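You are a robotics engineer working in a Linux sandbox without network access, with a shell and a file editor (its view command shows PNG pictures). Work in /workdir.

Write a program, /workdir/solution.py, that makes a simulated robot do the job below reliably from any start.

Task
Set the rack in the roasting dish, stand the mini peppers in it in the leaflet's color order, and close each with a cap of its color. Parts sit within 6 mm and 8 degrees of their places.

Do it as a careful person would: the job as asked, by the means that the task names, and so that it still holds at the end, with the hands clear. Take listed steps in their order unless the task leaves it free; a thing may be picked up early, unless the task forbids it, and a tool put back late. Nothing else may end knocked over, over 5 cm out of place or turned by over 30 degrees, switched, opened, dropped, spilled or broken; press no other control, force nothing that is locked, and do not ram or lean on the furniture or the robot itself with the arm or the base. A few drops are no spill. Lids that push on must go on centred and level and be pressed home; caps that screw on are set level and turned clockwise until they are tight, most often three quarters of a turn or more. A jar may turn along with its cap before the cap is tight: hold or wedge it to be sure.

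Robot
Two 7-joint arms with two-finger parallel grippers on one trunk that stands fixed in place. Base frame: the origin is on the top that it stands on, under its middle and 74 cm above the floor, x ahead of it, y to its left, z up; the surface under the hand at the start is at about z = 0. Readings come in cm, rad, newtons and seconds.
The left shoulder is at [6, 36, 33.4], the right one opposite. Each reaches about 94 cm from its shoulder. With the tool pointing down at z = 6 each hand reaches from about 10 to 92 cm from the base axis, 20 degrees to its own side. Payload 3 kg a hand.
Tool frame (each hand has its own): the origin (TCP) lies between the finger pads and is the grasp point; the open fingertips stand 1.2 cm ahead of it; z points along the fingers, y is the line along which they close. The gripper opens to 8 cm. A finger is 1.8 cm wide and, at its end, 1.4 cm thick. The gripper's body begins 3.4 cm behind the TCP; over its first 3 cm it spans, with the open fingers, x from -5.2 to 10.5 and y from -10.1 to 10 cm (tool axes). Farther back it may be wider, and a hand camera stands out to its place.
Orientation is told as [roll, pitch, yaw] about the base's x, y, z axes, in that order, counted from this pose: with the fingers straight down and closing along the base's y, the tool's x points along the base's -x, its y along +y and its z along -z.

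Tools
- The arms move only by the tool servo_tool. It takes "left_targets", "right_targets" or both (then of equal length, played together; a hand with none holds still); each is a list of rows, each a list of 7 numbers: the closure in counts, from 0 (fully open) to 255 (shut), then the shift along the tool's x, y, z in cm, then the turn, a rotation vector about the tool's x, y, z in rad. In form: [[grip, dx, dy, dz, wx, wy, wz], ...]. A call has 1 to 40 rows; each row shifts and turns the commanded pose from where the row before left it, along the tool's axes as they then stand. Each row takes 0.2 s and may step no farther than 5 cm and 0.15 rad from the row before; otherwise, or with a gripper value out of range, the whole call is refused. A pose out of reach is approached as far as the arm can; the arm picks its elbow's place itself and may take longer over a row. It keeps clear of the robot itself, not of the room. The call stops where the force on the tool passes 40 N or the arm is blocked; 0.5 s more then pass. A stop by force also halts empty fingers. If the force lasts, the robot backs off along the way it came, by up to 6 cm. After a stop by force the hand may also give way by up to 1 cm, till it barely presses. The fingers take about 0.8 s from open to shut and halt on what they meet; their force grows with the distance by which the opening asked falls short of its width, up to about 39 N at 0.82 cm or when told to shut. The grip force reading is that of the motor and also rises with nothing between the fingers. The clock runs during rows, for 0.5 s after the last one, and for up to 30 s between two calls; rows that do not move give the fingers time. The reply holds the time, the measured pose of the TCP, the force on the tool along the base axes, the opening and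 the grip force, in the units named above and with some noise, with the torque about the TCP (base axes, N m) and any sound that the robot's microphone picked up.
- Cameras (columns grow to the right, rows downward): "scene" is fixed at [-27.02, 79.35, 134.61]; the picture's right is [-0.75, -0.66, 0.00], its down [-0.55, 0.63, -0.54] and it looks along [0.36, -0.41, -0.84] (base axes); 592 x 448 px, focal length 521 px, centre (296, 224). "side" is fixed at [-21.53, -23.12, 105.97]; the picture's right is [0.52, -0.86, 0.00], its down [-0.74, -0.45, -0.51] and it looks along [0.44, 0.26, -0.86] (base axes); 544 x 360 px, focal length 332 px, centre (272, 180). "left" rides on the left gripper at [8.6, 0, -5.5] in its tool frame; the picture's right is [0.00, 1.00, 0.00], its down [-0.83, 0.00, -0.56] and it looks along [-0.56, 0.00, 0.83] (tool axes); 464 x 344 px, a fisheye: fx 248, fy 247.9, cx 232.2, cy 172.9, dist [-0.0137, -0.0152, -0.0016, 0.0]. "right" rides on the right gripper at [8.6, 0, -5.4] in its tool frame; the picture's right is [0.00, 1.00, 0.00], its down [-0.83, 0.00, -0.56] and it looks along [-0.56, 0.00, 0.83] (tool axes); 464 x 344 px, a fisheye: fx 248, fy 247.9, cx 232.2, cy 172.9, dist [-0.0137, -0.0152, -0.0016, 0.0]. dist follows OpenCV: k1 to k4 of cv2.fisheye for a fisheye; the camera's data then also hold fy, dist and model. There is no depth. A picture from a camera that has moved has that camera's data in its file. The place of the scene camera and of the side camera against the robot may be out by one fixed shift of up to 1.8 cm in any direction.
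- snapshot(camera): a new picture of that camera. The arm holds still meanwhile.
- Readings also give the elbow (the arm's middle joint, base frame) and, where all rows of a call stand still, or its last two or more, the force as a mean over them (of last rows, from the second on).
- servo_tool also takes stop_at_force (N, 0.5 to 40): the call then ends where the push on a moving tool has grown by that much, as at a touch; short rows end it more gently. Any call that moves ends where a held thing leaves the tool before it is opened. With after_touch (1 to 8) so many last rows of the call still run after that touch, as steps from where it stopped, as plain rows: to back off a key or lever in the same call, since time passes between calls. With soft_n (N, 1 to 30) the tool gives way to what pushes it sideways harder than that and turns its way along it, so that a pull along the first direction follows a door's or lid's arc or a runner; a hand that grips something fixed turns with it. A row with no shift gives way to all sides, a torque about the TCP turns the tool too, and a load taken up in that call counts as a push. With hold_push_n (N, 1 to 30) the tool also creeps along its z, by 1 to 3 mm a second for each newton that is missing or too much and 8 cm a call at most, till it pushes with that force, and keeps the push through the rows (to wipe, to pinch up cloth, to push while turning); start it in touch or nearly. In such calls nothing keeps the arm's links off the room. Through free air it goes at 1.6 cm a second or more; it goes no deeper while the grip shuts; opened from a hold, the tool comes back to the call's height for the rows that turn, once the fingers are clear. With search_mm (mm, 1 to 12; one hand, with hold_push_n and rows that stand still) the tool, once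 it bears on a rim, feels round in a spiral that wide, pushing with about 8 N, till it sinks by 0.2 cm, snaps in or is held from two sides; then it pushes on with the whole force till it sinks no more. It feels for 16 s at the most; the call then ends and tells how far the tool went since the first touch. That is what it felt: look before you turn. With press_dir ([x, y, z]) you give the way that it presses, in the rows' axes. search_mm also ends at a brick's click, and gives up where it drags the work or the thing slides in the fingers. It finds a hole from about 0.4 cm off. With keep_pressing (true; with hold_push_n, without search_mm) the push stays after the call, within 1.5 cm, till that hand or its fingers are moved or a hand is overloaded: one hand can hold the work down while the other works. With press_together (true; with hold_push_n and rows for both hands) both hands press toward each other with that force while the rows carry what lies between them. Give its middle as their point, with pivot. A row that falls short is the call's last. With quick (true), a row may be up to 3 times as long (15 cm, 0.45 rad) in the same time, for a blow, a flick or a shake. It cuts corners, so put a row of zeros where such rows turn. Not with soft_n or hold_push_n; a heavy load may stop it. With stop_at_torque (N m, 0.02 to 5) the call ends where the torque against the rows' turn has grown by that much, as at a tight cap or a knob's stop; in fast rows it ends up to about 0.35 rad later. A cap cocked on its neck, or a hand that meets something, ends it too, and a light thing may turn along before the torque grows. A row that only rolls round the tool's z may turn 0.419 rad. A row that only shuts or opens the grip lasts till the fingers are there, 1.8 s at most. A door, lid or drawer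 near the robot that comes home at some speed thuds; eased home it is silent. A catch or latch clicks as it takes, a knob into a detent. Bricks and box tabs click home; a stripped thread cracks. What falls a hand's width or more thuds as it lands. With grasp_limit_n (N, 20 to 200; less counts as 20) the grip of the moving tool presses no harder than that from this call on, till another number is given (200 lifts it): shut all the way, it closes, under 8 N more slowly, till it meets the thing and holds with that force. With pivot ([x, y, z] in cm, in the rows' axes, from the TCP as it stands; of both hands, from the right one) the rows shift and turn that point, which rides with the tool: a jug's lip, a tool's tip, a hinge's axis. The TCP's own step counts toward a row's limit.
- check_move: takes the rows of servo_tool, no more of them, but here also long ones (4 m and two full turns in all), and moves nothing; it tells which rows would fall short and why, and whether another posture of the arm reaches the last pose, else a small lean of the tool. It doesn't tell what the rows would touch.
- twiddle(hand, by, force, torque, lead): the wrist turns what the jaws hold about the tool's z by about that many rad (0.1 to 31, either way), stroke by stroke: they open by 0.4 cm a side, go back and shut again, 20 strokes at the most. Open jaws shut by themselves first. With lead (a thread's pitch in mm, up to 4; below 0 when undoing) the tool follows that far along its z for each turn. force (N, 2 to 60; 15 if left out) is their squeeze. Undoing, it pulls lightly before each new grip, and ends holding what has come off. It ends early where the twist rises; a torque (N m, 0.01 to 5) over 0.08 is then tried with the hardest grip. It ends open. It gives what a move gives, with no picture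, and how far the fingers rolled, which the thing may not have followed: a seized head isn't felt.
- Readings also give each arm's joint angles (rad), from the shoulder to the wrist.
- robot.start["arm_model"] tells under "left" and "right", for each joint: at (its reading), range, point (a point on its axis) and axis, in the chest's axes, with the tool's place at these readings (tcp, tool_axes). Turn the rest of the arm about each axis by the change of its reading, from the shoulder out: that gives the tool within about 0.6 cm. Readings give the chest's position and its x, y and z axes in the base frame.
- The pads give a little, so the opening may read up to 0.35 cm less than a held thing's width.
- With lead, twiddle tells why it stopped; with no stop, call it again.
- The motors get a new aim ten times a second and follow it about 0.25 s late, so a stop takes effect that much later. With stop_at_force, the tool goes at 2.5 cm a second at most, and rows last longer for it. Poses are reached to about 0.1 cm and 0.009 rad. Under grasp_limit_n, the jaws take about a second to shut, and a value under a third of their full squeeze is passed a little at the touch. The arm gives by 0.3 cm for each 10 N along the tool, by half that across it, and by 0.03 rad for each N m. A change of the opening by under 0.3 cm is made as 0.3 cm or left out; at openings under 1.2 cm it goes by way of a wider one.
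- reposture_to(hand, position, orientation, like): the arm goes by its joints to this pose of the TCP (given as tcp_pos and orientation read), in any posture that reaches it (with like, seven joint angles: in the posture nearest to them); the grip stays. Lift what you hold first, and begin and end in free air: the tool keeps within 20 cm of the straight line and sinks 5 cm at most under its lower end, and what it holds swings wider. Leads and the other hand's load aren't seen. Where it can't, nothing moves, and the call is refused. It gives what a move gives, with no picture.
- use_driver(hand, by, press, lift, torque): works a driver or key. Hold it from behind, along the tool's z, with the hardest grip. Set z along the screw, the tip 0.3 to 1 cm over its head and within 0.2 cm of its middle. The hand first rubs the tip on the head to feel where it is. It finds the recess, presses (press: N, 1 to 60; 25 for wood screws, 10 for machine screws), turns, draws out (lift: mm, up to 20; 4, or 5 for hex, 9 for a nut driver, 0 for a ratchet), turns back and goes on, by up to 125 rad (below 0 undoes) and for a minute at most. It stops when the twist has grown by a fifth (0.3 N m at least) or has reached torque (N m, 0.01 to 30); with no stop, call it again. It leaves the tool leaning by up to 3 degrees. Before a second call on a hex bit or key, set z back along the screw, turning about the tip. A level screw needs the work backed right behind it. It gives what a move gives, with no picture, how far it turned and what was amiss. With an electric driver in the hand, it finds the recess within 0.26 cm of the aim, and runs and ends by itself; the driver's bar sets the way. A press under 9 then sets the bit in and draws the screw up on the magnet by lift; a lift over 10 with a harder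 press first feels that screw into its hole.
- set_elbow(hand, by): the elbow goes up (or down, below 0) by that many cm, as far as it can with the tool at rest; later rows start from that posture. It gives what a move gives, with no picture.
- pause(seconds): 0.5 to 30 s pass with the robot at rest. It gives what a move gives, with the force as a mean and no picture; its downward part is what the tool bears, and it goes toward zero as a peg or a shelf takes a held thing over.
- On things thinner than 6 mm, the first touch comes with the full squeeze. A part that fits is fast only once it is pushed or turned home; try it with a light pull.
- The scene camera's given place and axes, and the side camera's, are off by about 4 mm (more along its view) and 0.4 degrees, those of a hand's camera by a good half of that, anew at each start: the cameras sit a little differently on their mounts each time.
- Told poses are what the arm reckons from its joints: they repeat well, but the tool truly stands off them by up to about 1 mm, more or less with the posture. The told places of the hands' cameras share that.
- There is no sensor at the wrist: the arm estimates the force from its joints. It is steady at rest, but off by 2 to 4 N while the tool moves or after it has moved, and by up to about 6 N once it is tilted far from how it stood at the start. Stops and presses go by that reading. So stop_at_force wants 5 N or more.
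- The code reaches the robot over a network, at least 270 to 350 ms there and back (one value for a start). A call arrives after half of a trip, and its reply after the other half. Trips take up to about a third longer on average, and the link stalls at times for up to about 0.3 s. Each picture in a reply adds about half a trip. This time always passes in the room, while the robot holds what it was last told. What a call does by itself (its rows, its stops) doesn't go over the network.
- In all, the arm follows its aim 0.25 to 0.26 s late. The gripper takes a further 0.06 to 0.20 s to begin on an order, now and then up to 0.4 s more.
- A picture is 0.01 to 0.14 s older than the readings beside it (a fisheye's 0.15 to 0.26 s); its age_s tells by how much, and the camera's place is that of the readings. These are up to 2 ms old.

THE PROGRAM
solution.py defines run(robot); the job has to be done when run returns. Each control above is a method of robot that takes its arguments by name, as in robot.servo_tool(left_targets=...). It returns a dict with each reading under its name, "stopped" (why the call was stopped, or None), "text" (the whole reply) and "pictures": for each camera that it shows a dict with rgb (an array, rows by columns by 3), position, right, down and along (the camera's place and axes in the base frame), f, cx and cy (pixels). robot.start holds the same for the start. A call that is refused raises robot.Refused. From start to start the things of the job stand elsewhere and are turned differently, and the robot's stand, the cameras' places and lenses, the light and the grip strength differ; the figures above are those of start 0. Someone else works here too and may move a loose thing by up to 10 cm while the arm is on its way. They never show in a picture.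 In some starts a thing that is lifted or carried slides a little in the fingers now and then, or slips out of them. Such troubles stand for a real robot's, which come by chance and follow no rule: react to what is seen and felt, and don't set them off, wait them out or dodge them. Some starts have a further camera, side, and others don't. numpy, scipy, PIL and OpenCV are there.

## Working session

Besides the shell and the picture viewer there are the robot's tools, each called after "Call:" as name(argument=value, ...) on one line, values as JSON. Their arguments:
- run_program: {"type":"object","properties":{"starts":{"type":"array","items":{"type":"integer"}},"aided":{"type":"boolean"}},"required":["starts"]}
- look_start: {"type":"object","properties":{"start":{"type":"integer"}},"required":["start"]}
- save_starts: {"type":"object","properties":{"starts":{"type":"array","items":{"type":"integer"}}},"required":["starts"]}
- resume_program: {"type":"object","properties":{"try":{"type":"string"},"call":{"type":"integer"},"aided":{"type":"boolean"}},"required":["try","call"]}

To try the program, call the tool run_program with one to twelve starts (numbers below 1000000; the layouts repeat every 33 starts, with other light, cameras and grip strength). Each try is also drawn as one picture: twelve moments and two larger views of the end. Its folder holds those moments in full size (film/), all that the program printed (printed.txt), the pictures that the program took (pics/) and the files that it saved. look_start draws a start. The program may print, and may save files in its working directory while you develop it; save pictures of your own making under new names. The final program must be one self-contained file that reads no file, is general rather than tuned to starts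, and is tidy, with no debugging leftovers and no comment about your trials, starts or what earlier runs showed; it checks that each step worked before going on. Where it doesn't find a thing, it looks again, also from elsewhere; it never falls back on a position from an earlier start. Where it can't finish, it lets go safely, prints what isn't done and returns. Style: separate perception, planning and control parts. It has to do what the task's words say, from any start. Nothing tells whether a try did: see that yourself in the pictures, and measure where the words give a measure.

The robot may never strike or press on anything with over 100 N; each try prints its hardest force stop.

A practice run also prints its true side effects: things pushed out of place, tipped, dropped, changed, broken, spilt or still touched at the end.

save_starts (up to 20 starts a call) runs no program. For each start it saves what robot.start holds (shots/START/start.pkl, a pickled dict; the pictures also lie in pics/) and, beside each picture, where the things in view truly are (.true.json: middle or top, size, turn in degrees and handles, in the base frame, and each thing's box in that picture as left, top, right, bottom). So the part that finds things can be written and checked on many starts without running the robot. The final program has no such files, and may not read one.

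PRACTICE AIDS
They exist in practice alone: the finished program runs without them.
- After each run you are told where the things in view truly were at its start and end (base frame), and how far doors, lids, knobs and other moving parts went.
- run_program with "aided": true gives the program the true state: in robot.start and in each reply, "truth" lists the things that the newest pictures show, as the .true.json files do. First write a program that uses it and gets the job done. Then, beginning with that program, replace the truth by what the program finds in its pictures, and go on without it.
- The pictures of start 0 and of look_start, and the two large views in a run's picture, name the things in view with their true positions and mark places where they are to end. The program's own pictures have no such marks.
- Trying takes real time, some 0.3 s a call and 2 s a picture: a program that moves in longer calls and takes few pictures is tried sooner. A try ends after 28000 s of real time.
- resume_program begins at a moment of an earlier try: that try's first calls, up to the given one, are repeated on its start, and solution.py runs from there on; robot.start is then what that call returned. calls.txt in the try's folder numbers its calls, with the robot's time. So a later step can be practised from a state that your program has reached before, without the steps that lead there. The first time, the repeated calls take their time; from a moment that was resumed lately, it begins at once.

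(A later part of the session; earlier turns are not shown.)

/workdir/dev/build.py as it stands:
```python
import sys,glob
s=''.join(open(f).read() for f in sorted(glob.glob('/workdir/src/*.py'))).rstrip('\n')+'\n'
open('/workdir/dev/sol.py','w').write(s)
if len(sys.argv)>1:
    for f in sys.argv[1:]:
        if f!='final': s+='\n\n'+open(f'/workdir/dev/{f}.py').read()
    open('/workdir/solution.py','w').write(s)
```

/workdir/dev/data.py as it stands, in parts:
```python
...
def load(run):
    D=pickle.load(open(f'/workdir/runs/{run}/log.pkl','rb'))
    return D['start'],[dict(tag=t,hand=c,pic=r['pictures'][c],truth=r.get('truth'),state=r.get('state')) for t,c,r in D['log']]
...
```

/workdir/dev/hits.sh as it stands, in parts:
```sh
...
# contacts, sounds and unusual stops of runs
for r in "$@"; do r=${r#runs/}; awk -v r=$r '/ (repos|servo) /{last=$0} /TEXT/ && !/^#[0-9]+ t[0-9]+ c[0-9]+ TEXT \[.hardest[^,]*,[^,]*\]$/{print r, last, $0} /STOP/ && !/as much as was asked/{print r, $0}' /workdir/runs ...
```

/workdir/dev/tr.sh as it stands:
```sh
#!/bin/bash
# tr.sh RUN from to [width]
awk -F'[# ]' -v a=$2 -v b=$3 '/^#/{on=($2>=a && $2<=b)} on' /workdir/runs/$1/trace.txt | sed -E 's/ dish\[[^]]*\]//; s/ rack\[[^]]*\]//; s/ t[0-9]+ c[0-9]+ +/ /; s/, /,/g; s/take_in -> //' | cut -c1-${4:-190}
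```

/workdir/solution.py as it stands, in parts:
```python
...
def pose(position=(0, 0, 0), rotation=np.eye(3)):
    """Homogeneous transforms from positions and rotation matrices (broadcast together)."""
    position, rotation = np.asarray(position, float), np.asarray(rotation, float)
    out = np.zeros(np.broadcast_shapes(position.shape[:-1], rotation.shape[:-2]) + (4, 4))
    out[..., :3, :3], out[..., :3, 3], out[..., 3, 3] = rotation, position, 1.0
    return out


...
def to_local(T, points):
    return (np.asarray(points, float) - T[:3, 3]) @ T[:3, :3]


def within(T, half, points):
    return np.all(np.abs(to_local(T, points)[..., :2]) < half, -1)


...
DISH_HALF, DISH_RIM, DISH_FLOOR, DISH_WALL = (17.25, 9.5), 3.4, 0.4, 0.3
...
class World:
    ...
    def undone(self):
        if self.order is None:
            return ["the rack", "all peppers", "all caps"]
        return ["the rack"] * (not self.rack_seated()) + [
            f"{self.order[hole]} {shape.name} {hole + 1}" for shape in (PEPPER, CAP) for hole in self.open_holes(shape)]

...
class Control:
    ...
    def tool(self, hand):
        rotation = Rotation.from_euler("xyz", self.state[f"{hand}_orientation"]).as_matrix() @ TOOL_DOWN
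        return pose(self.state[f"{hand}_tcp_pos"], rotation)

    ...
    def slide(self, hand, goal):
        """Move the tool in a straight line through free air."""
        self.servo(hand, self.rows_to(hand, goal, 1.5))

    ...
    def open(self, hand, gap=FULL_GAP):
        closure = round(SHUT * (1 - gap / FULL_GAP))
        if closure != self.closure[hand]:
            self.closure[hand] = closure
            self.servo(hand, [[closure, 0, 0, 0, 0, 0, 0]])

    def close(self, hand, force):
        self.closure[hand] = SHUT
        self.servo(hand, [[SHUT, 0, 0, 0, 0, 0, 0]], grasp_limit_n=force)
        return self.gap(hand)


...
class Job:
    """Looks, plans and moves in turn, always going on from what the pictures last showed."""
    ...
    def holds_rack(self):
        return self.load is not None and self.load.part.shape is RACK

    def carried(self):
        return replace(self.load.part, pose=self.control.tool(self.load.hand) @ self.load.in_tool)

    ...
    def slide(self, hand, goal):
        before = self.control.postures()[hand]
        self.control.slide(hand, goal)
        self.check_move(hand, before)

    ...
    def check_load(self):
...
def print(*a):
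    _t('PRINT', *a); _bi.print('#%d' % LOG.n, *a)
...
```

```bash
cd /workdir && for r in runs/0[2-3]*; do [ -f $r/trace.txt ] || continue; grep -B3 "slipped out" $r/trace.txt | grep -E "gap (0|1|2)\.[0-9]+ F|left the tool|slipped" | sed -E 's/ t[0-9]+ c[0-9]+ +/ /; s/F \[[^]]*\]//; s/; the commanded.*//' | cut -c1-150 | tr '\n' '|' | sed "s#^#${r#runs/} #; s#slipped out of the fingers.|#\n    #g"; done | grep -v '^ *$' | cut -c1-230 | tail -70; cat dev/cock.py dev/drag.py
```

```text
020_start3 #343 servo right [25.58, 22.66, 10.92] gap 3.76    STOP stopped in row 3 (right hand): the held thing left the tool|#344 PRINT Trying again: the green cap 
    021_start27 #281 repos left [34.51, 31.45, 16.5] gap 1.84    |#282 PRINT Trying again: the red cap 
    023_start41 #280 servo left [42.39, 71.84, 11.77] gap 3.96    STOP stopped in row 6 (left hand): the held thing left the tool|#281 PRINT Trying again: the green cap 
    023_start47 #138 repos right [32.81, -32.89, 15.31] gap 2.91   dq[-0.4, -0.4, -0.0, 0.5, -0.1, -0.0, -0.4] STOP stopped (right hand): the held thing left the tool|#139 PRINT Trying again: the yellow pepper 
    025_start73 #262 servo left [44.01, 74.74, 12.08] gap 2.98    STOP stopped in row 6 (left hand): the held thing left the tool|#263 PRINT Trying again: the green cap 
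    025_start94 #155 repos left [6.44, -8.28, 13.42] gap 1.95   dq[0.6, 0.1, -0.0, -0.2, 0.4, -0.1, 0.6] STOP stopped (left hand): the held thing left the tool|#156 PRINT Trying again: the orange pepper 
    026_start116 #204 repos right [45.33, -19.33, 10.7] gap 3.4   dq[-0.0, 0.1, -0.0, -0.1, -0.4, 0.3, -0.3] STOP stopped (right hand): the held thing left the tool|#205 PRINT Trying again: the red pepper 
    028_start202 #79 repos left [19.33, -13.02, 13.31] gap 2.96   dq[0.4, 0.4, 0.2, -0.2, 0.2, -0.3, 0.9] STOP stopped (left hand): the held thing left the tool|#80 PRINT Trying again: the green pepper 
    #130 servo right [33.16, -21.39, 14.34] gap 3.1    STOP stopped in row 6 (right hand): the held thing left the tool|#131 PRINT Trying again: the red pepper 
    #226 servo right [29.18, -10.37, 8.93] gap 2.51    STOP stopped in row 4 (right hand): the held thing left the tool|#227 PRINT Trying again: the green pepper 
    #338 servo left [43.89, 59.61, 8.96] gap 1.29    STOP stopped in row 5 (left hand): the held thing left the tool|#339 PRINT Trying again: the green cap 
    028_start207 #109 servo left [36.04, -6.99, 14.31] gap 1.58    STOP stopped in row 6 (left hand): the held thing left the tool|#110 PRINT Trying again: the yellow pepper 
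    #190 repos right [33.57, -16.12, 13.47] gap 0.0    |#191 PRINT Trying again: the yellow pepper 
    028_start208 #143 servo left [22.87, -36.17, 14.29] gap 4.06    STOP stopped in row 6 (left hand): the held thing left the tool|#144 PRINT Trying again: the yellow pepper 
    029_start213 #72 repos right [36.88, -17.99, 14.38] gap 0.81   dq[-0.5, -0.8, -0.3, 1.1, 0.4, -0.2, -1.2] STOP stopped (right hand): the held thing left the tool|#73 PRINT Trying again: the orange pepper 
    #340 repos left [54.8, 44.03, 11.75] gap 0.42   dq[0.0, 0.6, -0.1, -0.0, -0.2, -1.1, 0.6] STOP stopped (left hand): the held thing left the tool|#341 PRINT Trying again: the orange cap 
    029_start221 #122 servo left [21.78, -36.09, 10.74] gap 2.86    STOP stopped in row 4 (left hand): the held thing left the tool|#123 PRINT Trying again: the yellow pepper 
    030_start229 #153 repos left [34.17, -9.03, 14.15] gap 3.52   dq[0.1, 0.2, 0.1, -0.3, -0.2, 0.1, 0.0] STOP stopped (left hand): the held thing left the tool|#154 PRINT Trying again: the orange pepper 
    031_start237 #94 servo right [45.7, -16.96, 11.27] gap 3.38    STOP stopped in row 6 (right hand): the held thing left the tool|#95 PRINT Trying again: the yellow pepper 
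    032_start244 #183 servo right [41.79, -11.23, 11.98] gap 3.91    STOP stopped in row 6 (right hand): the held thing left the tool|#184 PRINT Trying again: the orange pepper 
    032_start246 #233 repos left [54.31, 53.79, 22.92] gap 2.5   dq[-0.1, 0.1, -0.1, -0.2, -0.2, -0.1, -0.8] STOP stopped (left hand): the held thing left the tool|#234 PRINT Trying again: the red cap 
    033_start259 #43 servo left [22.5, 64.23, 4.39] gap 1.77  {'grasp_limit_n': 40}  |#44 servo left [22.39, 64.14, 10.52] gap 0.0    STOP stopped in row 5 (left hand): the held thing left the tool|#45 PRINT Trying again: the stee
    #180 servo left [39.9, -18.93, 10.91] gap 3.54    STOP stopped in row 2 (left hand): the held thing left the tool|#181 PRINT Trying again: the green pepper 
    033_start262 #79 servo right [14.89, -8.68, 12.58] gap 2.8    STOP stopped in row 6 (right hand): the held thing left the tool|#80 PRINT Trying again: the green pepper 
_aim0 = World.aim
_cock = {}
def _aim(self, shape, hole):
    T = _aim0(self, shape, hole)
    if shape is CAP and hole not in _cock:
        a = hole * 2.4
        T = pose((0.4 + 0.05 * hole) * np.array([np.cos(a), np.sin(a), 0])) @ T
    return T
World.aim = _aim
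_put0 = Job.put
def _put(self, goals):
    low = self.control.lower
    def lower(hand, goal, touch):
        if self.load is None or self.load.part.shape is not CAP or goal[2, 3] < 5.5 or _hole(self, goal) in _cock: return low(hand, goal, touch)
        low(hand, raised(goal, 0.35), touch)
        _cock[_hole(self, goal)] = 1
        return 0.0
    self.control.lower = lower
    try: return _put0(self, goals)
    finally: del self.control.lower
Job.put = _put

def _hole(job, goal):
    return int(np.argmin(np.linalg.norm(to_local(job.world.rack, goal[:3, 3])[:2] - HOLES, axis=1)))
_step0 = Job.step
_when = {14: (1.0, 6.0), 6: (-3.0, -5.0)}
def _step(self):
    n = len(self.world.undone())
    if n in _when and not self.load:
        dx, dy = _when.pop(n); c = self.control; P = self.planner(); w = self.world
        grips = GRIPS[RACK][0] if n > 8 else None
        if grips:
            stop = cheapest(P.picks(w, "left", w.rack_part(), grips))
        else:
            pep = max((p for p in w.parts if w.in_a_hole(p) and not w.is_capped(p)), key=lambda p: -abs(p.centre[1] - w.dish[1, 3]))
            stop = cheapest(P.picks(w, "left", pep, GRIPS[PEPPER][0]))
        self.make_room_for("left"); self.go("left", stop.hover); c.open("left", stop.gap)
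        c.lower("left", stop.tool, 8); c.close("left", 40)
        c.servo("left", c.rows_to("left", pose((dx, dy, 0)) @ c.tool("left"), 0.4))
        c.open("left", stop.gap); self.lift(stop)
        bak = self.world.parts; self.world.parts = []
        c.slide("left", raised(c.tool("left"), 8)); self.world.parts = bak
        print("DRAGGED")
    return _step0(self)
Job.step = _step
```

```bash
cd /workdir && cat > dev/drop.py <<'EOF'
_hover0 = Job.hover_over
_drops = {}
def _hover(self, stop):
    _hover0(self, stop)
    if not _drops:
        rng = np.random.default_rng(int(abs(self.control.robot.start['right_tcp_pos'][0] * 1000 + self.world.dish[1, 3] * 977)))
        _drops.update(rng=rng, pepper=int(rng.integers(9, 15)), cap=int(rng.integers(1, 8)))
    if self.load and not self.holds_rack() and within(self.world.dish, DISH_HALF, stop.part_pose[:3, 3]):
        name = self.load.part.shape.name
        if _drops.get(name) == len(self.world.undone()):
            del _drops[name]; hand = self.load.hand
            self.slide(hand, pose((*_drops['rng'].uniform(-4, 4, 2), 1.0)) @ self.control.tool(hand))
            print("DROP", self.carried(), np.round(to_local(self.world.dish, self.carried().centre), 1))
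            self.control.open(hand); self.control.close(hand, 20); self.check_load()
Job.hover_over = _hover
EOF
python3 dev/build.py logwrap drop && python3 -c "import ast;ast.parse(open('solution.py').read())"
```

```text
(no output)
```

Call:
run_program(starts=[264,265,266,267,269,270,272,273], aided=true)

```text
start 264: the program ran to its end; ended at 876 s after 438 calls; force stops 0; side effects: none; picture: runs/034_start264/film.png
truly, at the start (base frame, cm): cream roasting dish middle [31.3, 18.9, 1.7], turned -91.0 degrees; steel pepper rack middle [27.3, 58.1, 2.5], turned -85.0 degrees; red mini pepper middle [24.8, -18.7, 3.8], turned -89.0 degrees; red pepper cap middle [53.9, 53.3, 2.9], turned 147.0 degrees; yellow mini pepper middle [34.7, -10.2, 3.8], turned 155.0 degrees; yellow pepper cap middle [44.0, 46.9, 2.9], turned -50.0 degrees; green mini pepper middle [37.3, -34.4, 3.8], turned 124.0 degrees; green pepper cap middle [43.7, 72.6, 2.9], turned -56.0 degrees; orange mini pepper middle [22.3, -12.1, 3.8], turned 2.0 degrees; orange pepper cap middle [55.5, 60.7, 2.9], turned -96.0 degrees; orange mini pepper middle [33.4, -18.6, 3.8], turned 11.0 degrees; orange pepper cap middle [57.8, 45.7, 2.1], turned 12.0 degrees; green mini pepper middle [15.2, -26.5, 2.8], turned 71.0 degrees; green pepper cap middle [44.0, 54.6, 2.9], turned 110.0 degrees; yellow mini pepper middle [20.7, -39.0, 3.8], turned -52.0 degrees; yellow pepper cap middle [55.5, 70.0, 2.9], turned 175.0 degrees
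truly, at the end (base frame, cm): cream roasting dish middle [31.3, 18.9, 1.7], turned -91.0 degrees; steel pepper rack middle [31.2, 18.7, 2.9], turned -91.0 degrees; red mini pepper middle [35.8, 30.7, 3.2], turned -110.0 degrees; red pepper cap middle [26.7, 6.6, 7.3], turned 2.0 degrees; yellow mini pepper middle [35.5, 22.7, 3.2], turned 121.0 degrees; yellow pepper cap middle [27.0, 14.6, 7.3], turned -102.0 degrees; green mini pepper middle [26.9, 22.9, 3.2], turned 91.0 degrees; green pepper cap middle [27.0, 22.7, 7.3], turned -163.0 degrees; orange mini pepper middle [27.2, 30.6, 3.2], turned -82.0 degrees; orange pepper cap middle [35.5, 6.6, 7.3], turned -87.0 degrees; orange mini pepper middle [35.4, 6.6, 3.2], turned 0.0 degrees; orange pepper cap middle [27.2, 30.6, 7.3], turned -159.0 degrees; green mini pepper middle [35.4, 14.5, 3.2], turned -27.0 degrees; green pepper cap middle [35.6, 14.6, 7.3], turned 64.0 degrees; yellow mini pepper middle [26.8, 14.7, 3.2], turned -30.0 degrees; yellow pepper cap middle [35.6, 22.7, 7.3], turned 78.0 degrees
#100 DROP yellow pepper [ 7.9 -7.2 12.9]
#103 Trying again: the yellow pepper slipped out of the fingers.
#151 Trying again: the fingers closed to 0.0 cm on the yellow pepper.
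#369 DROP orange cap [ 8.6  4.2 16.3]
#372 Trying again: the orange cap slipped out of the fingers.
#401 Trying again: no cap can be brought to its place.
#438 The job is done.
cpu 100 pics 99 t 876.0 MB 330

start 265: the program ran to its end; ended at 794 s after 386 calls; force stops 0; side effects: none; picture: runs/034_start265/film.png
truly, at the start (base frame, cm): cream roasting dish middle [32.4, 17.1, 1.7], turned -93.0 degrees; steel pepper rack middle [27.6, 57.0, 2.5], turned -86.0 degrees; red mini pepper middle [15.7, -24.7, 2.8], turned 54.0 degrees; red pepper cap middle [52.0, 54.6, 2.9], turned -90.0 degrees; yellow mini pepper middle [34.4, -8.4, 3.8], turned 14.0 degrees; yellow pepper cap middle [43.9, 43.0, 2.9], turned 8.0 degrees; green mini pepper middle [35.7, -35.6, 3.8], turned 37.0 degrees; green pepper cap middle [44.0, 70.1, 2.9], turned -10.0 degrees; orange mini pepper middle [25.2, -9.1, 3.8], turned 112.0 degrees; orange pepper cap middle [54.4, 61.3, 2.9], turned 10.0 degrees; orange mini pepper middle [33.7, -18.3, 3.8], turned 9.0 degrees; orange pepper cap middle [55.3, 47.4, 2.9], turned 20.0 degrees; green mini pepper middle [15.9, -16.2, 2.8], turned -25.0 degrees; green pepper cap middle [43.3, 51.9, 2.9], turned 18.0 degrees; yellow mini pepper middle [25.2, -41.0, 2.8], turned 36.0 degrees; yellow pepper cap middle [53.7, 76.2, 2.3], turned 42.0 degrees
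truly, at the end (base frame, cm): cream roasting dish middle [32.4, 17.1, 1.7], turned -93.0 degrees; steel pepper rack middle [32.4, 17.0, 2.9], turned -93.0 degrees; red mini pepper middle [27.2, 5.4, 3.2], turned -21.0 degrees; red pepper cap middle [27.3, 5.4, 7.3], turned 141.0 degrees; yellow mini pepper middle [28.0, 13.2, 3.2], turned 10.0 degrees; yellow pepper cap middle [37.3, 20.7, 7.3], turned -79.0 degrees; green mini pepper middle [36.3, 12.9, 3.2], turned 81.0 degrees; green pepper cap middle [28.2, 21.1, 7.3], turned -91.0 degrees; orange mini pepper middle [28.8, 29.4, 3.2], turned 69.0 degrees; orange pepper cap middle [29.0, 29.4, 7.3], turned -83.0 degrees; orange mini pepper middle [36.1, 4.7, 3.2], turned 24.0 degrees; orange pepper cap middle [36.1, 4.8, 7.3], turned -24.0 degrees; green mini pepper middle [28.1, 21.0, 3.2], turned -70.0 degrees; green pepper cap middle [36.4, 12.9, 7.3], turned -83.0 degrees; yellow mini pepper middle [37.1, 20.7, 3.2], turned 44.0 degrees; yellow pepper cap middle [27.9, 13.3, 7.3], turned 120.0 degrees
#160 DROP green pepper [ 2.3  1.3 13.2]
#163 Trying again: the green pepper slipped out of the fingers.
#253 DROP green cap [-3.6 -6.  16.4]
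#256 Trying again: the green cap slipped out of the fingers.
#386 The job is done.
cpu 87 pics 83 t 793.7 MB 327

start 266: the program ran to its end; ended at 1722 s after 837 calls; force stops 0; side effects: none; picture: runs/034_start266/film.png
truly, at the start (base frame, cm): cream roasting dish middle [31.3, 24.8, 1.7], turned -89.0 degrees; steel pepper rack middle [28.4, 65.9, 2.5], turned -90.0 degrees; red mini pepper middle [15.9, -18.1, 2.8], turned -175.0 degrees; red pepper cap middle [53.8, 59.4, 2.9], turned -87.0 degrees; yellow mini pepper middle [34.4, -1.9, 3.8], turned -97.0 degrees; yellow pepper cap middle [46.3, 51.3, 2.9], turned -47.0 degrees; green mini pepper middle [31.7, -32.2, 3.8], turned -70.0 degrees; green pepper cap middle [48.9, 75.8, 2.9], turned -85.0 degrees; orange mini pepper middle [24.4, -16.3, 3.8], turned 10.0 degrees; orange pepper cap middle [56.9, 70.0, 2.9], turned -90.0 degrees; orange mini pepper middle [34.0, -13.8, 3.8], turned 9.0 degrees; orange pepper cap middle [54.2, 51.7, 2.9], turned 73.0 degrees; green mini pepper middle [23.1, -5.0, 3.8], turned 20.0 degrees; green pepper cap middle [45.9, 59.1, 2.9], turned 113.0 degrees; yellow mini pepper middle [22.6, -40.8, 2.3], turned 175.0 degrees; yellow pepper cap middle [58.7, 78.1, 2.3], turned 62.0 degrees
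truly, at the end (base frame, cm): cream roasting dish middle [31.3, 24.8, 1.7], turned -89.0 degrees; steel pepper rack middle [31.3, 24.7, 2.9], turned -89.0 degrees; red mini pepper middle [27.1, 12.8, 3.2], turned 111.0 degrees; red pepper cap middle [27.0, 12.9, 7.3], turned 139.0 degrees; yellow mini pepper middle [26.9, 20.7, 3.2], turned -114.0 degrees; yellow pepper cap middle [35.5, 29.0, 7.3], turned -141.0 degrees; green mini pepper middle [35.6, 21.0, 3.2], turned -123.0 degrees; green pepper cap middle [26.9, 28.9, 7.3], turned -137.0 degrees; orange mini pepper middle [35.6, 13.0, 3.2], turned -68.0 degrees; orange pepper cap middle [36.5, 11.0, 7.9], turned 177.0 degrees; orange mini pepper middle [26.9, 36.9, 3.2], turned 118.0 degrees; orange pepper cap middle [26.8, 36.8, 7.3], turned 25.0 degrees; green mini pepper middle [26.7, 28.7, 3.2], turned -45.0 degrees; green pepper cap middle [35.6, 21.0, 7.3], turned 81.0 degrees; yellow mini pepper middle [35.5, 28.8, 3.2], turned 145.0 degrees; yellow pepper cap middle [26.9, 20.8, 7.3], turned 169.0 degrees
#110 DROP red pepper [-14.2   0.8  13.2]
#113 Trying again: the red pepper slipped out of the fingers.
#211 Trying again: the yellow pepper could not be set down there.
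#371 DROP orange cap [13.9  4.8 16.4]
#374 Trying again: the orange cap slipped out of the fingers.
#426 Trying again: no cap can be brought to its place.
#484 Trying again: the orange pepper slipped out of the fingers.
#573 Trying again: a finger touched something on its way to the orange pepper.
#609 Trying again: no steady way to take the orange pepper was found.
#799 Trying again: the orange pepper is not where it was.
#836 Trying again: no steady way to take the orange pepper was found.
#837 Not in place: orange pepper 1, orange cap 1.
cpu 184 pics 218 t 1721.5 MB 453

start 267: the program ran to its end; ended at 913 s after 426 calls; force stops 0; side effects: none; picture: runs/034_start267/film.png
truly, at the start (base frame, cm): cream roasting dish middle [30.3, 18.4, 1.7], turned -83.0 degrees; steel pepper rack middle [28.5, 63.0, 2.5], turned -92.0 degrees; red mini pepper middle [24.7, -22.2, 3.8], turned -7.0 degrees; red pepper cap middle [54.0, 54.9, 2.9], turned -86.0 degrees; yellow mini pepper middle [28.8, -10.1, 3.8], turned 171.0 degrees; yellow pepper cap middle [46.6, 46.7, 2.9], turned -46.0 degrees; green mini pepper middle [44.2, -38.7, 2.3], turned 66.0 degrees; green pepper cap middle [44.8, 73.3, 2.9], turned -128.0 degrees; orange mini pepper middle [17.0, -24.9, 2.8], turned -12.0 degrees; orange pepper cap middle [53.5, 62.6, 2.9], turned 34.0 degrees; orange mini pepper middle [33.6, -19.7, 3.8], turned 10.0 degrees; orange pepper cap middle [54.5, 47.2, 2.9], turned 74.0 degrees; green mini pepper middle [16.4, -11.4, 2.8], turned -80.0 degrees; green pepper cap middle [46.1, 54.4, 2.9], turned 114.0 degrees; yellow mini pepper middle [20.8, -37.1, 3.8], turned -79.0 degrees; yellow pepper cap middle [52.8, 76.7, 2.3], turned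 114.0 degrees
truly, at the end (base frame, cm): cream roasting dish middle [30.3, 18.4, 1.7], turned -83.0 degrees; steel pepper rack middle [30.3, 18.3, 2.9], turned -83.0 degrees; red mini pepper middle [33.2, 30.7, 3.2], turned -21.0 degrees; red pepper cap middle [27.2, 5.9, 7.3], turned 47.0 degrees; yellow mini pepper middle [26.7, 14.0, 3.2], turned 125.0 degrees; yellow pepper cap middle [34.0, 22.8, 7.3], turned -47.0 degrees; green mini pepper middle [25.5, 21.8, 3.2], turned 130.0 degrees; green pepper cap middle [25.4, 21.7, 7.3], turned 164.0 degrees; orange mini pepper middle [24.5, 29.7, 3.2], turned -52.0 degrees; orange pepper cap middle [24.4, 29.8, 7.3], turned -60.0 degrees; orange mini pepper middle [36.2, 6.8, 3.2], turned 26.0 degrees; orange pepper cap middle [36.3, 6.9, 7.3], turned -24.0 degrees; green mini pepper middle [35.0, 14.8, 3.2], turned -49.0 degrees; green pepper cap middle [32.4, 19.4, 5.2], turned 38.0 degrees; yellow mini pepper middle [34.0, 22.9, 3.2], turned 169.0 degrees; yellow pepper cap middle [26.5, 13.9, 7.3], turned 160.0 degrees
#177 DROP red pepper [10.9 -1.4 13.1]
#180 Trying again: the red pepper slipped out of the fingers.
#320 DROP green cap [ 2.2  3.  15.9]
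#323 Trying again: the green cap slipped out of the fingers.
#367 Trying again: a finger touched something on its way to the orange cap.
#391 Trying again: no cap can be brought to its place.
#426 Not in place: green cap 2.
cpu 110 pics 97 t 912.6 MB 327

start 269: the program ran to its end; ended at 954 s after 466 calls; force stops 0; side effects: none; picture: runs/034_start269/film.png
truly, at the start (base frame, cm): cream roasting dish middle [26.9, 23.0, 1.7], turned -92.0 degrees; steel pepper rack middle [22.0, 65.8, 2.5], turned -80.0 degrees; red mini pepper middle [11.7, -17.8, 2.8], turned 164.0 degrees; red pepper cap middle [47.7, 59.6, 2.9], turned -89.0 degrees; yellow mini pepper middle [28.0, -4.6, 3.8], turned -64.0 degrees; yellow pepper cap middle [39.3, 48.3, 2.9], turned -4.0 degrees; green mini pepper middle [31.4, -30.0, 3.8], turned 83.0 degrees; green pepper cap middle [38.6, 79.3, 2.9], turned 74.0 degrees; orange mini pepper middle [19.7, -11.6, 3.8], turned 7.0 degrees; orange pepper cap middle [47.6, 67.4, 2.9], turned 31.0 degrees; orange mini pepper middle [28.2, -12.6, 3.8], turned 11.0 degrees; orange pepper cap middle [49.7, 51.9, 2.9], turned 136.0 degrees; green mini pepper middle [10.9, -3.9, 2.8], turned -27.0 degrees; green pepper cap middle [39.8, 59.5, 2.9], turned 111.0 degrees; yellow mini pepper middle [18.2, -32.2, 3.8], turned -39.0 degrees; yellow pepper cap middle [50.2, 78.7, 2.9], turned 125.0 degrees
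truly, at the end (base frame, cm): cream roasting dish middle [26.9, 23.0, 1.7], turned -92.0 degrees; steel pepper rack middle [26.9, 23.1, 2.9], turned -92.0 degrees; red mini pepper middle [22.1, 11.1, 3.2], turned 115.0 degrees; red pepper cap middle [31.5, 35.1, 7.3], turned -173.0 degrees; yellow mini pepper middle [22.5, 19.1, 3.2], turned -29.0 degrees; yellow pepper cap middle [22.3, 19.3, 7.3], turned -91.0 degrees; green mini pepper middle [31.0, 19.0, 3.2], turned 46.0 degrees; green pepper cap middle [22.7, 27.4, 7.3], turned -94.0 degrees; orange mini pepper middle [30.7, 11.0, 3.2], turned 12.0 degrees; orange pepper cap middle [23.0, 35.5, 7.3], turned -12.0 degrees; orange mini pepper middle [23.0, 35.3, 3.2], turned -69.0 degrees; orange pepper cap middle [30.8, 10.9, 7.3], turned 114.0 degrees; green mini pepper middle [22.8, 27.3, 3.2], turned -20.0 degrees; green pepper cap middle [30.9, 19.1, 7.3], turned 48.0 degrees; yellow mini pepper middle [31.3, 27.0, 3.2], turned -77.0 degrees; yellow pepper cap middle [31.2, 26.9, 7.3], turned 47.0 degrees
#94 Trying again: the green pepper is not where it was.
#111 Trying again: the green pepper could not be set down there.
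#197 DROP green pepper [ 0.   3.6 13.2]
#200 Trying again: the green pepper slipped out of the fingers.
#398 DROP orange cap [14.   6.1 16.4]
#401 Trying again: the orange cap slipped out of the fingers.
#466 The job is done.
cpu 102 pics 105 t 954.2 MB 334

start 270: the program ran to its end; ended at 823 s after 391 calls; force stops 0; side effects: none; picture: runs/034_start270/film.png
truly, at the start (base frame, cm): cream roasting dish middle [31.6, 18.9, 1.7], turned -90.0 degrees; steel pepper rack middle [27.2, 58.8, 2.5], turned -90.0 degrees; red mini pepper middle [15.9, -16.0, 2.8], turned -167.0 degrees; red pepper cap middle [52.6, 56.1, 2.9], turned -87.0 degrees; yellow mini pepper middle [44.1, -17.2, 2.3], turned -93.0 degrees; yellow pepper cap middle [45.1, 47.9, 2.9], turned -47.0 degrees; green mini pepper middle [28.3, -45.7, 2.3], turned -17.0 degrees; green pepper cap middle [42.9, 77.0, 2.4], turned -162.0 degrees; orange mini pepper middle [25.2, -20.6, 3.8], turned -164.0 degrees; orange pepper cap middle [52.2, 63.8, 2.9], turned 33.0 degrees; orange mini pepper middle [44.8, -36.6, 2.3], turned -94.0 degrees; orange pepper cap middle [53.0, 48.3, 2.9], turned 73.0 degrees; green mini pepper middle [15.9, -24.1, 2.8], turned 7.0 degrees; green pepper cap middle [44.7, 55.7, 2.9], turned 113.0 degrees; yellow mini pepper middle [21.1, -38.1, 3.8], turned 46.0 degrees; yellow pepper cap middle [55.2, 75.9, 2.9], turned 76.0 degrees
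truly, at the end (base frame, cm): cream roasting dish middle [31.6, 18.9, 1.7], turned -90.0 degrees; steel pepper rack middle [31.8, 18.7, 2.9], turned -90.0 degrees; red mini pepper middle [27.3, 6.9, 3.2], turned -103.0 degrees; red pepper cap middle [35.9, 30.7, 7.3], turned -57.0 degrees; yellow mini pepper middle [36.2, 22.7, 3.2], turned -32.0 degrees; yellow pepper cap middle [36.1, 22.7, 7.3], turned -137.0 degrees; green mini pepper middle [36.1, 14.6, 3.2], turned 153.0 degrees; green pepper cap middle [27.4, 22.7, 7.3], turned -105.0 degrees; orange mini pepper middle [36.0, 6.7, 3.2], turned -80.0 degrees; orange pepper cap middle [36.2, 6.8, 7.3], turned -121.0 degrees; orange mini pepper middle [27.3, 30.9, 3.2], turned 25.0 degrees; orange pepper cap middle [27.4, 30.8, 7.3], turned 8.0 degrees; green mini pepper middle [27.5, 22.9, 3.2], turned -73.0 degrees; green pepper cap middle [36.1, 14.7, 7.3], turned -30.0 degrees; yellow mini pepper middle [27.2, 14.8, 3.2], turned -124.0 degrees; yellow pepper cap middle [27.2, 14.6, 7.3], turned 4.0 degrees
#136 DROP red pepper [ 9.  -0.8 13.4]
#139 Trying again: the red pepper slipped out of the fingers.
#215 Trying again: the green pepper can't be taken as it lies.
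#372 DROP orange cap [11.9  4.7 16.5]
#375 Trying again: the orange cap slipped out of the fingers.
#377 Trying again: no cap can be brought to its place.
#391 The job is done.
cpu 84 pics 81 t 822.9 MB 319

start 272: the program ran to its end; ended at 761 s after 374 calls; force stops 0; side effects: none; picture: runs/034_start272/film.png
truly, at the start (base frame, cm): cream roasting dish middle [32.4, 17.9, 1.7], turned -87.0 degrees; steel pepper rack middle [27.3, 62.3, 2.5], turned -88.0 degrees; red mini pepper middle [15.0, -16.5, 2.8], turned 53.0 degrees; red pepper cap middle [51.9, 54.6, 2.9], turned -90.0 degrees; yellow mini pepper middle [33.1, -8.3, 3.8], turned -36.0 degrees; yellow pepper cap middle [44.0, 46.9, 2.9], turned -50.0 degrees; green mini pepper middle [37.4, -36.5, 3.8], turned 72.0 degrees; green pepper cap middle [42.4, 71.9, 2.9], turned -24.0 degrees; orange mini pepper middle [24.6, -23.5, 3.8], turned -173.0 degrees; orange pepper cap middle [54.1, 62.1, 2.9], turned 156.0 degrees; orange mini pepper middle [33.5, -18.1, 3.8], turned 11.0 degrees; orange pepper cap middle [54.6, 44.1, 2.9], turned -100.0 degrees; green mini pepper middle [21.7, -7.9, 3.8], turned -15.0 degrees; green pepper cap middle [44.0, 54.6, 2.9], turned 110.0 degrees; yellow mini pepper middle [22.6, -37.8, 3.8], turned -63.0 degrees; yellow pepper cap middle [51.2, 73.0, 2.9], turned 27.0 degrees
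truly, at the end (base frame, cm): cream roasting dish middle [32.4, 17.9, 1.7], turned -87.0 degrees; steel pepper rack middle [32.3, 18.0, 2.9], turned -87.0 degrees; red mini pepper middle [35.7, 30.2, 3.2], turned -30.0 degrees; red pepper cap middle [35.6, 30.3, 7.3], turned -55.0 degrees; yellow mini pepper middle [28.2, 13.5, 3.2], turned -43.0 degrees; yellow pepper cap middle [28.2, 13.7, 7.3], turned -93.0 degrees; green mini pepper middle [27.6, 21.6, 3.2], turned 100.0 degrees; green pepper cap middle [27.6, 21.7, 7.3], turned -135.0 degrees; orange mini pepper middle [27.4, 29.8, 3.2], turned 164.0 degrees; orange pepper cap middle [37.3, 6.1, 7.3], turned -30.0 degrees; orange mini pepper middle [37.4, 6.1, 3.2], turned 18.0 degrees; orange pepper cap middle [27.3, 29.7, 7.3], turned 133.0 degrees; green mini pepper middle [36.8, 14.1, 3.2], turned 42.0 degrees; green pepper cap middle [36.7, 14.2, 7.3], turned 54.0 degrees; yellow mini pepper middle [36.2, 22.1, 3.2], turned -141.0 degrees; yellow pepper cap middle [36.2, 22.0, 7.3], turned -109.0 degrees
#100 DROP red pepper [-14.5   8.   13.3]
#103 Trying again: the red pepper slipped out of the fingers.
#114 Trying again: the red pepper can't be taken as it lies.
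#311 DROP red cap [12.  -5.9 16.5]
#314 Trying again: the red cap slipped out of the fingers.
#374 The job is done.
cpu 91 pics 85 t 760.8 MB 319

start 273: the program ran to its end; ended at 709 s after 343 calls; force stops 0; side effects: none; picture: runs/034_start273/film.png
truly, at the start (base frame, cm): cream roasting dish middle [32.5, 18.3, 1.7], turned -87.0 degrees; steel pepper rack middle [27.8, 57.6, 2.5], turned -93.0 degrees; red mini pepper middle [24.7, -18.5, 3.8], turned -90.0 degrees; red pepper cap middle [57.8, 54.0, 2.1], turned -12.0 degrees; yellow mini pepper middle [35.8, -6.9, 3.8], turned -98.0 degrees; yellow pepper cap middle [42.7, 45.5, 2.9], turned -62.0 degrees; green mini pepper middle [25.7, -26.3, 3.8], turned 84.0 degrees; green pepper cap middle [46.5, 73.1, 2.9], turned -160.0 degrees; orange mini pepper middle [16.0, -17.8, 2.8], turned -97.0 degrees; orange pepper cap middle [51.9, 62.4, 2.9], turned 30.0 degrees; orange mini pepper middle [40.2, -19.3, 2.8], turned 81.0 degrees; orange pepper cap middle [54.8, 44.7, 2.9], turned -120.0 degrees; green mini pepper middle [20.2, -7.8, 3.8], turned 165.0 degrees; green pepper cap middle [46.3, 53.8, 2.9], turned -71.0 degrees; yellow mini pepper middle [32.0, -36.6, 3.8], turned 77.0 degrees; yellow pepper cap middle [55.4, 76.1, 2.3], turned -78.0 degrees
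truly, at the end (base frame, cm): cream roasting dish middle [32.5, 18.3, 1.7], turned -87.0 degrees; steel pepper rack middle [32.6, 18.1, 2.9], turned -88.0 degrees; red mini pepper middle [28.9, 5.9, 3.2], turned -48.0 degrees; red pepper cap middle [28.9, 6.0, 7.3], turned -72.0 degrees; yellow mini pepper middle [28.5, 14.1, 3.2], turned -109.0 degrees; yellow pepper cap middle [28.4, 14.0, 7.3], turned -112.0 degrees; green mini pepper middle [28.0, 21.9, 3.2], turned 9.0 degrees; green pepper cap middle [28.1, 22.0, 7.3], turned 114.0 degrees; orange mini pepper middle [27.8, 30.2, 3.2], turned -145.0 degrees; orange pepper cap middle [27.8, 30.0, 7.3], turned 50.0 degrees; orange mini pepper middle [37.4, 6.1, 3.2], turned 153.0 degrees; orange pepper cap middle [37.5, 6.2, 7.3], turned -135.0 degrees; green mini pepper middle [37.2, 14.3, 3.2], turned -147.0 degrees; green pepper cap middle [37.2, 14.5, 7.3], turned -177.0 degrees; yellow mini pepper middle [36.6, 22.4, 3.2], turned 81.0 degrees; yellow pepper cap middle [36.8, 22.5, 7.3], turned 91.0 degrees
#157 DROP green pepper [ 5.2  5.5 13.4]
#160 Trying again: the green pepper slipped out of the fingers.
#239 DROP red cap [-12.6   3.9  16.4]
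#242 Trying again: the red cap slipped out of the fingers.
#343 The job is done.
cpu 79 pics 76 t 708.7 MB 312
```

```bash
cd /workdir && bash dev/tr.sh 034_start266 374 500 170 | grep -vE "servo|repos" | cut -c1-170 | head -90
```

```text
#374 PRINT Trying again: the orange cap slipped out of the fingers.
#374 search 
#378 pic81 8P 8C
#382 pic82 8P 8C
#386 pic83 8P 9C
#388 pic84 8P 9C
#391 pic85 8P 8C
#394 pic86 8P 8C
#396 pic87 8P 7C
#398 clear_up {'dish'}pic88 8P 7C
#400 pic89 8P 7C
#403 pic90 8P 7C
#406 pic91 8P 7C
#409 pic92 8P 7C
#411 pic93 8P 7C
#414 pic94 8P 7C
#416 pic95 8P 7C
#418 pic96 8P 7C
#421 pic97 8P 7C
#423 pic98 8P 7C
#426 pic99 8P 7C
#426 PRINT Trying again: no cap can be brought to its place.
#426 search 
#429 pic100 8P 7C
#432 pic101 8P 7C
#435 pic102 8P 7C
#437 pic103 8P 7C
#439 pic104 8P 7C
#441 pic105 8P 7C
#443 pic106 8P 7C
#446 pic107 8P 7C
#449 pic108 8P 7C
#451 pic109 8P 7C
#454 pic110 8P 7C
#456 pic111 8P 7C
#459 pic112 8P 7C
#461 pic113 10P 7C
#463 pic114 10P 7C
#466 pic115 10P 7C
#468 pic116 10P 7C
#471 pic117 10P 7C
#471 next_move -> orange pepper hole None cost 7.0
#475 pic118 10P 7C
#477 pic119 10P 7C
#479 pic120 10P 7C
#479 take orange pepper c[35.85,12.35,6.43] tilt153 s0.74 v2 UNPROVEN | left tcp[35.7,12.6,6.5] z[0.15,-0.35,-0.92] cost2.9 | left tcp[32.0,-8.0,3.8] z[0.71,-0.0,-0.71] c
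#484 PRINT Trying again: the orange pepper slipped out of the fingers.
#484 search 
#488 pic121 9P 8C
#491 pic122 9P 8C
#491 clear_up {'dish'}pic122 9P 8C
#494 pic123 10P 8C
#496 pic124 10P 8C
#499 pic125 10P 8C
```

```bash
cd /workdir && bash dev/tr.sh 034_start267 323 426 170 | grep -vE "servo|repos" | cut -c1-150 | tail -62
```

```text
#332 pic71 9P 8C
#335 pic72 9P 8C
#337 pic73 9P 8C
#337 next_move -> red cap hole 4 cost 3.4
#341 pic74 9P 8C
#341 take red cap c[53.98,54.77,2.17] tilt1 s0.88 v3 | left tcp[54.0,54.8,2.7] z[0.01,-0.02,-1.0] cost0.4 | left tcp[27.4,5.8,7.0] z[0.0,0.0,-1.0] cos
#345 plan_place -> left tcp[27.5,5.8,7.0] z[-0.0,0.01,-1.0] cost2.1
#348 pic75 9P 7C LOAD red cap c[27.3,5.83,14.86] tilt24 s0.84 v1 intool[0.63,-0.01,2.24]
#348 plan_place -> left tcp[27.7,5.8,7.6] z[-0.39,0.09,-0.92] cost2.3
#352 pic76 9P 7C LOAD red cap c[27.7,5.74,16.0] tilt16 s0.94 v1 intool[0.37,0.01,1.73]
#352 plan_place -> left tcp[27.3,5.9,7.1] z[-0.12,-0.02,-0.99] cost1.8
#354 pic77 9P 7C LOAD red cap c[27.31,5.78,15.45] tilt4 s0.96 v1 intool[0.24,0.04,1.73]
#354 plan_place -> left tcp[27.3,5.9,7.0] z[-0.06,-0.05,-1.0] cost0.9
#356 release red cap c[27.41,5.87,6.89] tilt0 s0.96 v1
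#359 pic78 9P 8C
#359 next_move -> orange cap hole 0 cost 3.3
#363 pic79 9P 8C
#363 take orange cap c[54.52,47.02,2.06] tilt3 s0.98 v3 | left tcp[54.5,47.0,2.6] z[0.05,0.02,-1.0] cost0.5 | left tcp[36.1,6.8,7.0] z[0.0,0.0,-1.0] c
#367 pic80 9P 8C
#367 PRINT Trying again: a finger touched something on its way to the orange cap.
#367 search 
#372 pic81 9P 8C
#372 next_move -> orange cap hole 0 cost 3.7
#375 pic82 9P 8C
#375 take orange cap c[52.26,53.98,2.09] tilt2 s0.97 v3 | left tcp[52.3,54.0,2.6] z[-0.03,-0.02,-1.0] cost0.6 | left tcp[36.1,6.8,7.0] z[0.0,0.0,-1.0]
#379 plan_place -> left tcp[36.1,6.8,7.0] z[0.0,-0.0,-1.0] cost2.0
#382 pic83 9P 7C LOAD orange cap c[36.17,6.74,15.57] tilt3 s0.88 v1 intool[-0.13,-0.04,1.55]
#382 plan_place -> left tcp[36.1,6.9,6.9] z[-0.05,-0.01,-1.0] cost0.9
#384 release orange cap c[36.29,6.94,6.95] tilt0 s0.88 v1
#387 pic84 9P 8C
#391 pic85 9P 8C
#391 PRINT Trying again: no cap can be brought to its place.
#394 pic86 9P 8C
#397 pic87 9P 8C
#400 pic88 9P 8C
#403 pic89 9P 8C
#406 pic90 9P 8C
#409 pic91 9P 8C
#412 pic92 9P 8C
#415 pic93 9P 8C
#418 pic94 9P 8C
#421 pic95 9P 8C
#424 pic96 9P 8C
#424 stand_back 
   yellow pepper c[9.14,93.97,2.51] tilt85 s0.72 v1 UNPROVEN
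   orange pepper c[24.56,29.52,3.3] tilt0 s0.92 v3
   green pepper c[25.5,21.76,3.31] tilt0 s0.96 v2
   red pepper c[33.21,30.63,3.3] tilt0 s0.98 v3
   yellow pepper c[26.68,13.73,3.31] tilt0 s0.94 v3
   yellow pepper c[34.03,22.78,3.29] tilt0 s0.93 v3
   green pepper c[34.97,14.66,3.3] tilt0 s0.95 v3
   red pepper c[27.35,5.81,3.31] tilt0 s0.96 v3
   orange pepper c[36.22,6.79,3.3] tilt0 s0.96 v3
   orange cap c[24.45,29.61,6.5] tilt0 s0.99 v3
   green cap c[25.43,21.49,6.5] tilt0 s1.00 v3
   red cap c[33.21,30.64,6.5] tilt0 s0.98 v3
   yellow cap c[26.53,13.81,6.5] tilt0 s0.99 v3
   yellow cap c[34.04,22.66,6.5] tilt0 s0.99 v3
   green cap c[32.86,18.56,5.3] tilt87 s0.96 v3
   red cap c[27.19,5.68,6.5] tilt0 s0.98 v2
   orange cap c[36.39,6.83,6.5] tilt0 s0.99 v3
#426 PRINT Not in place: green cap 2.
```

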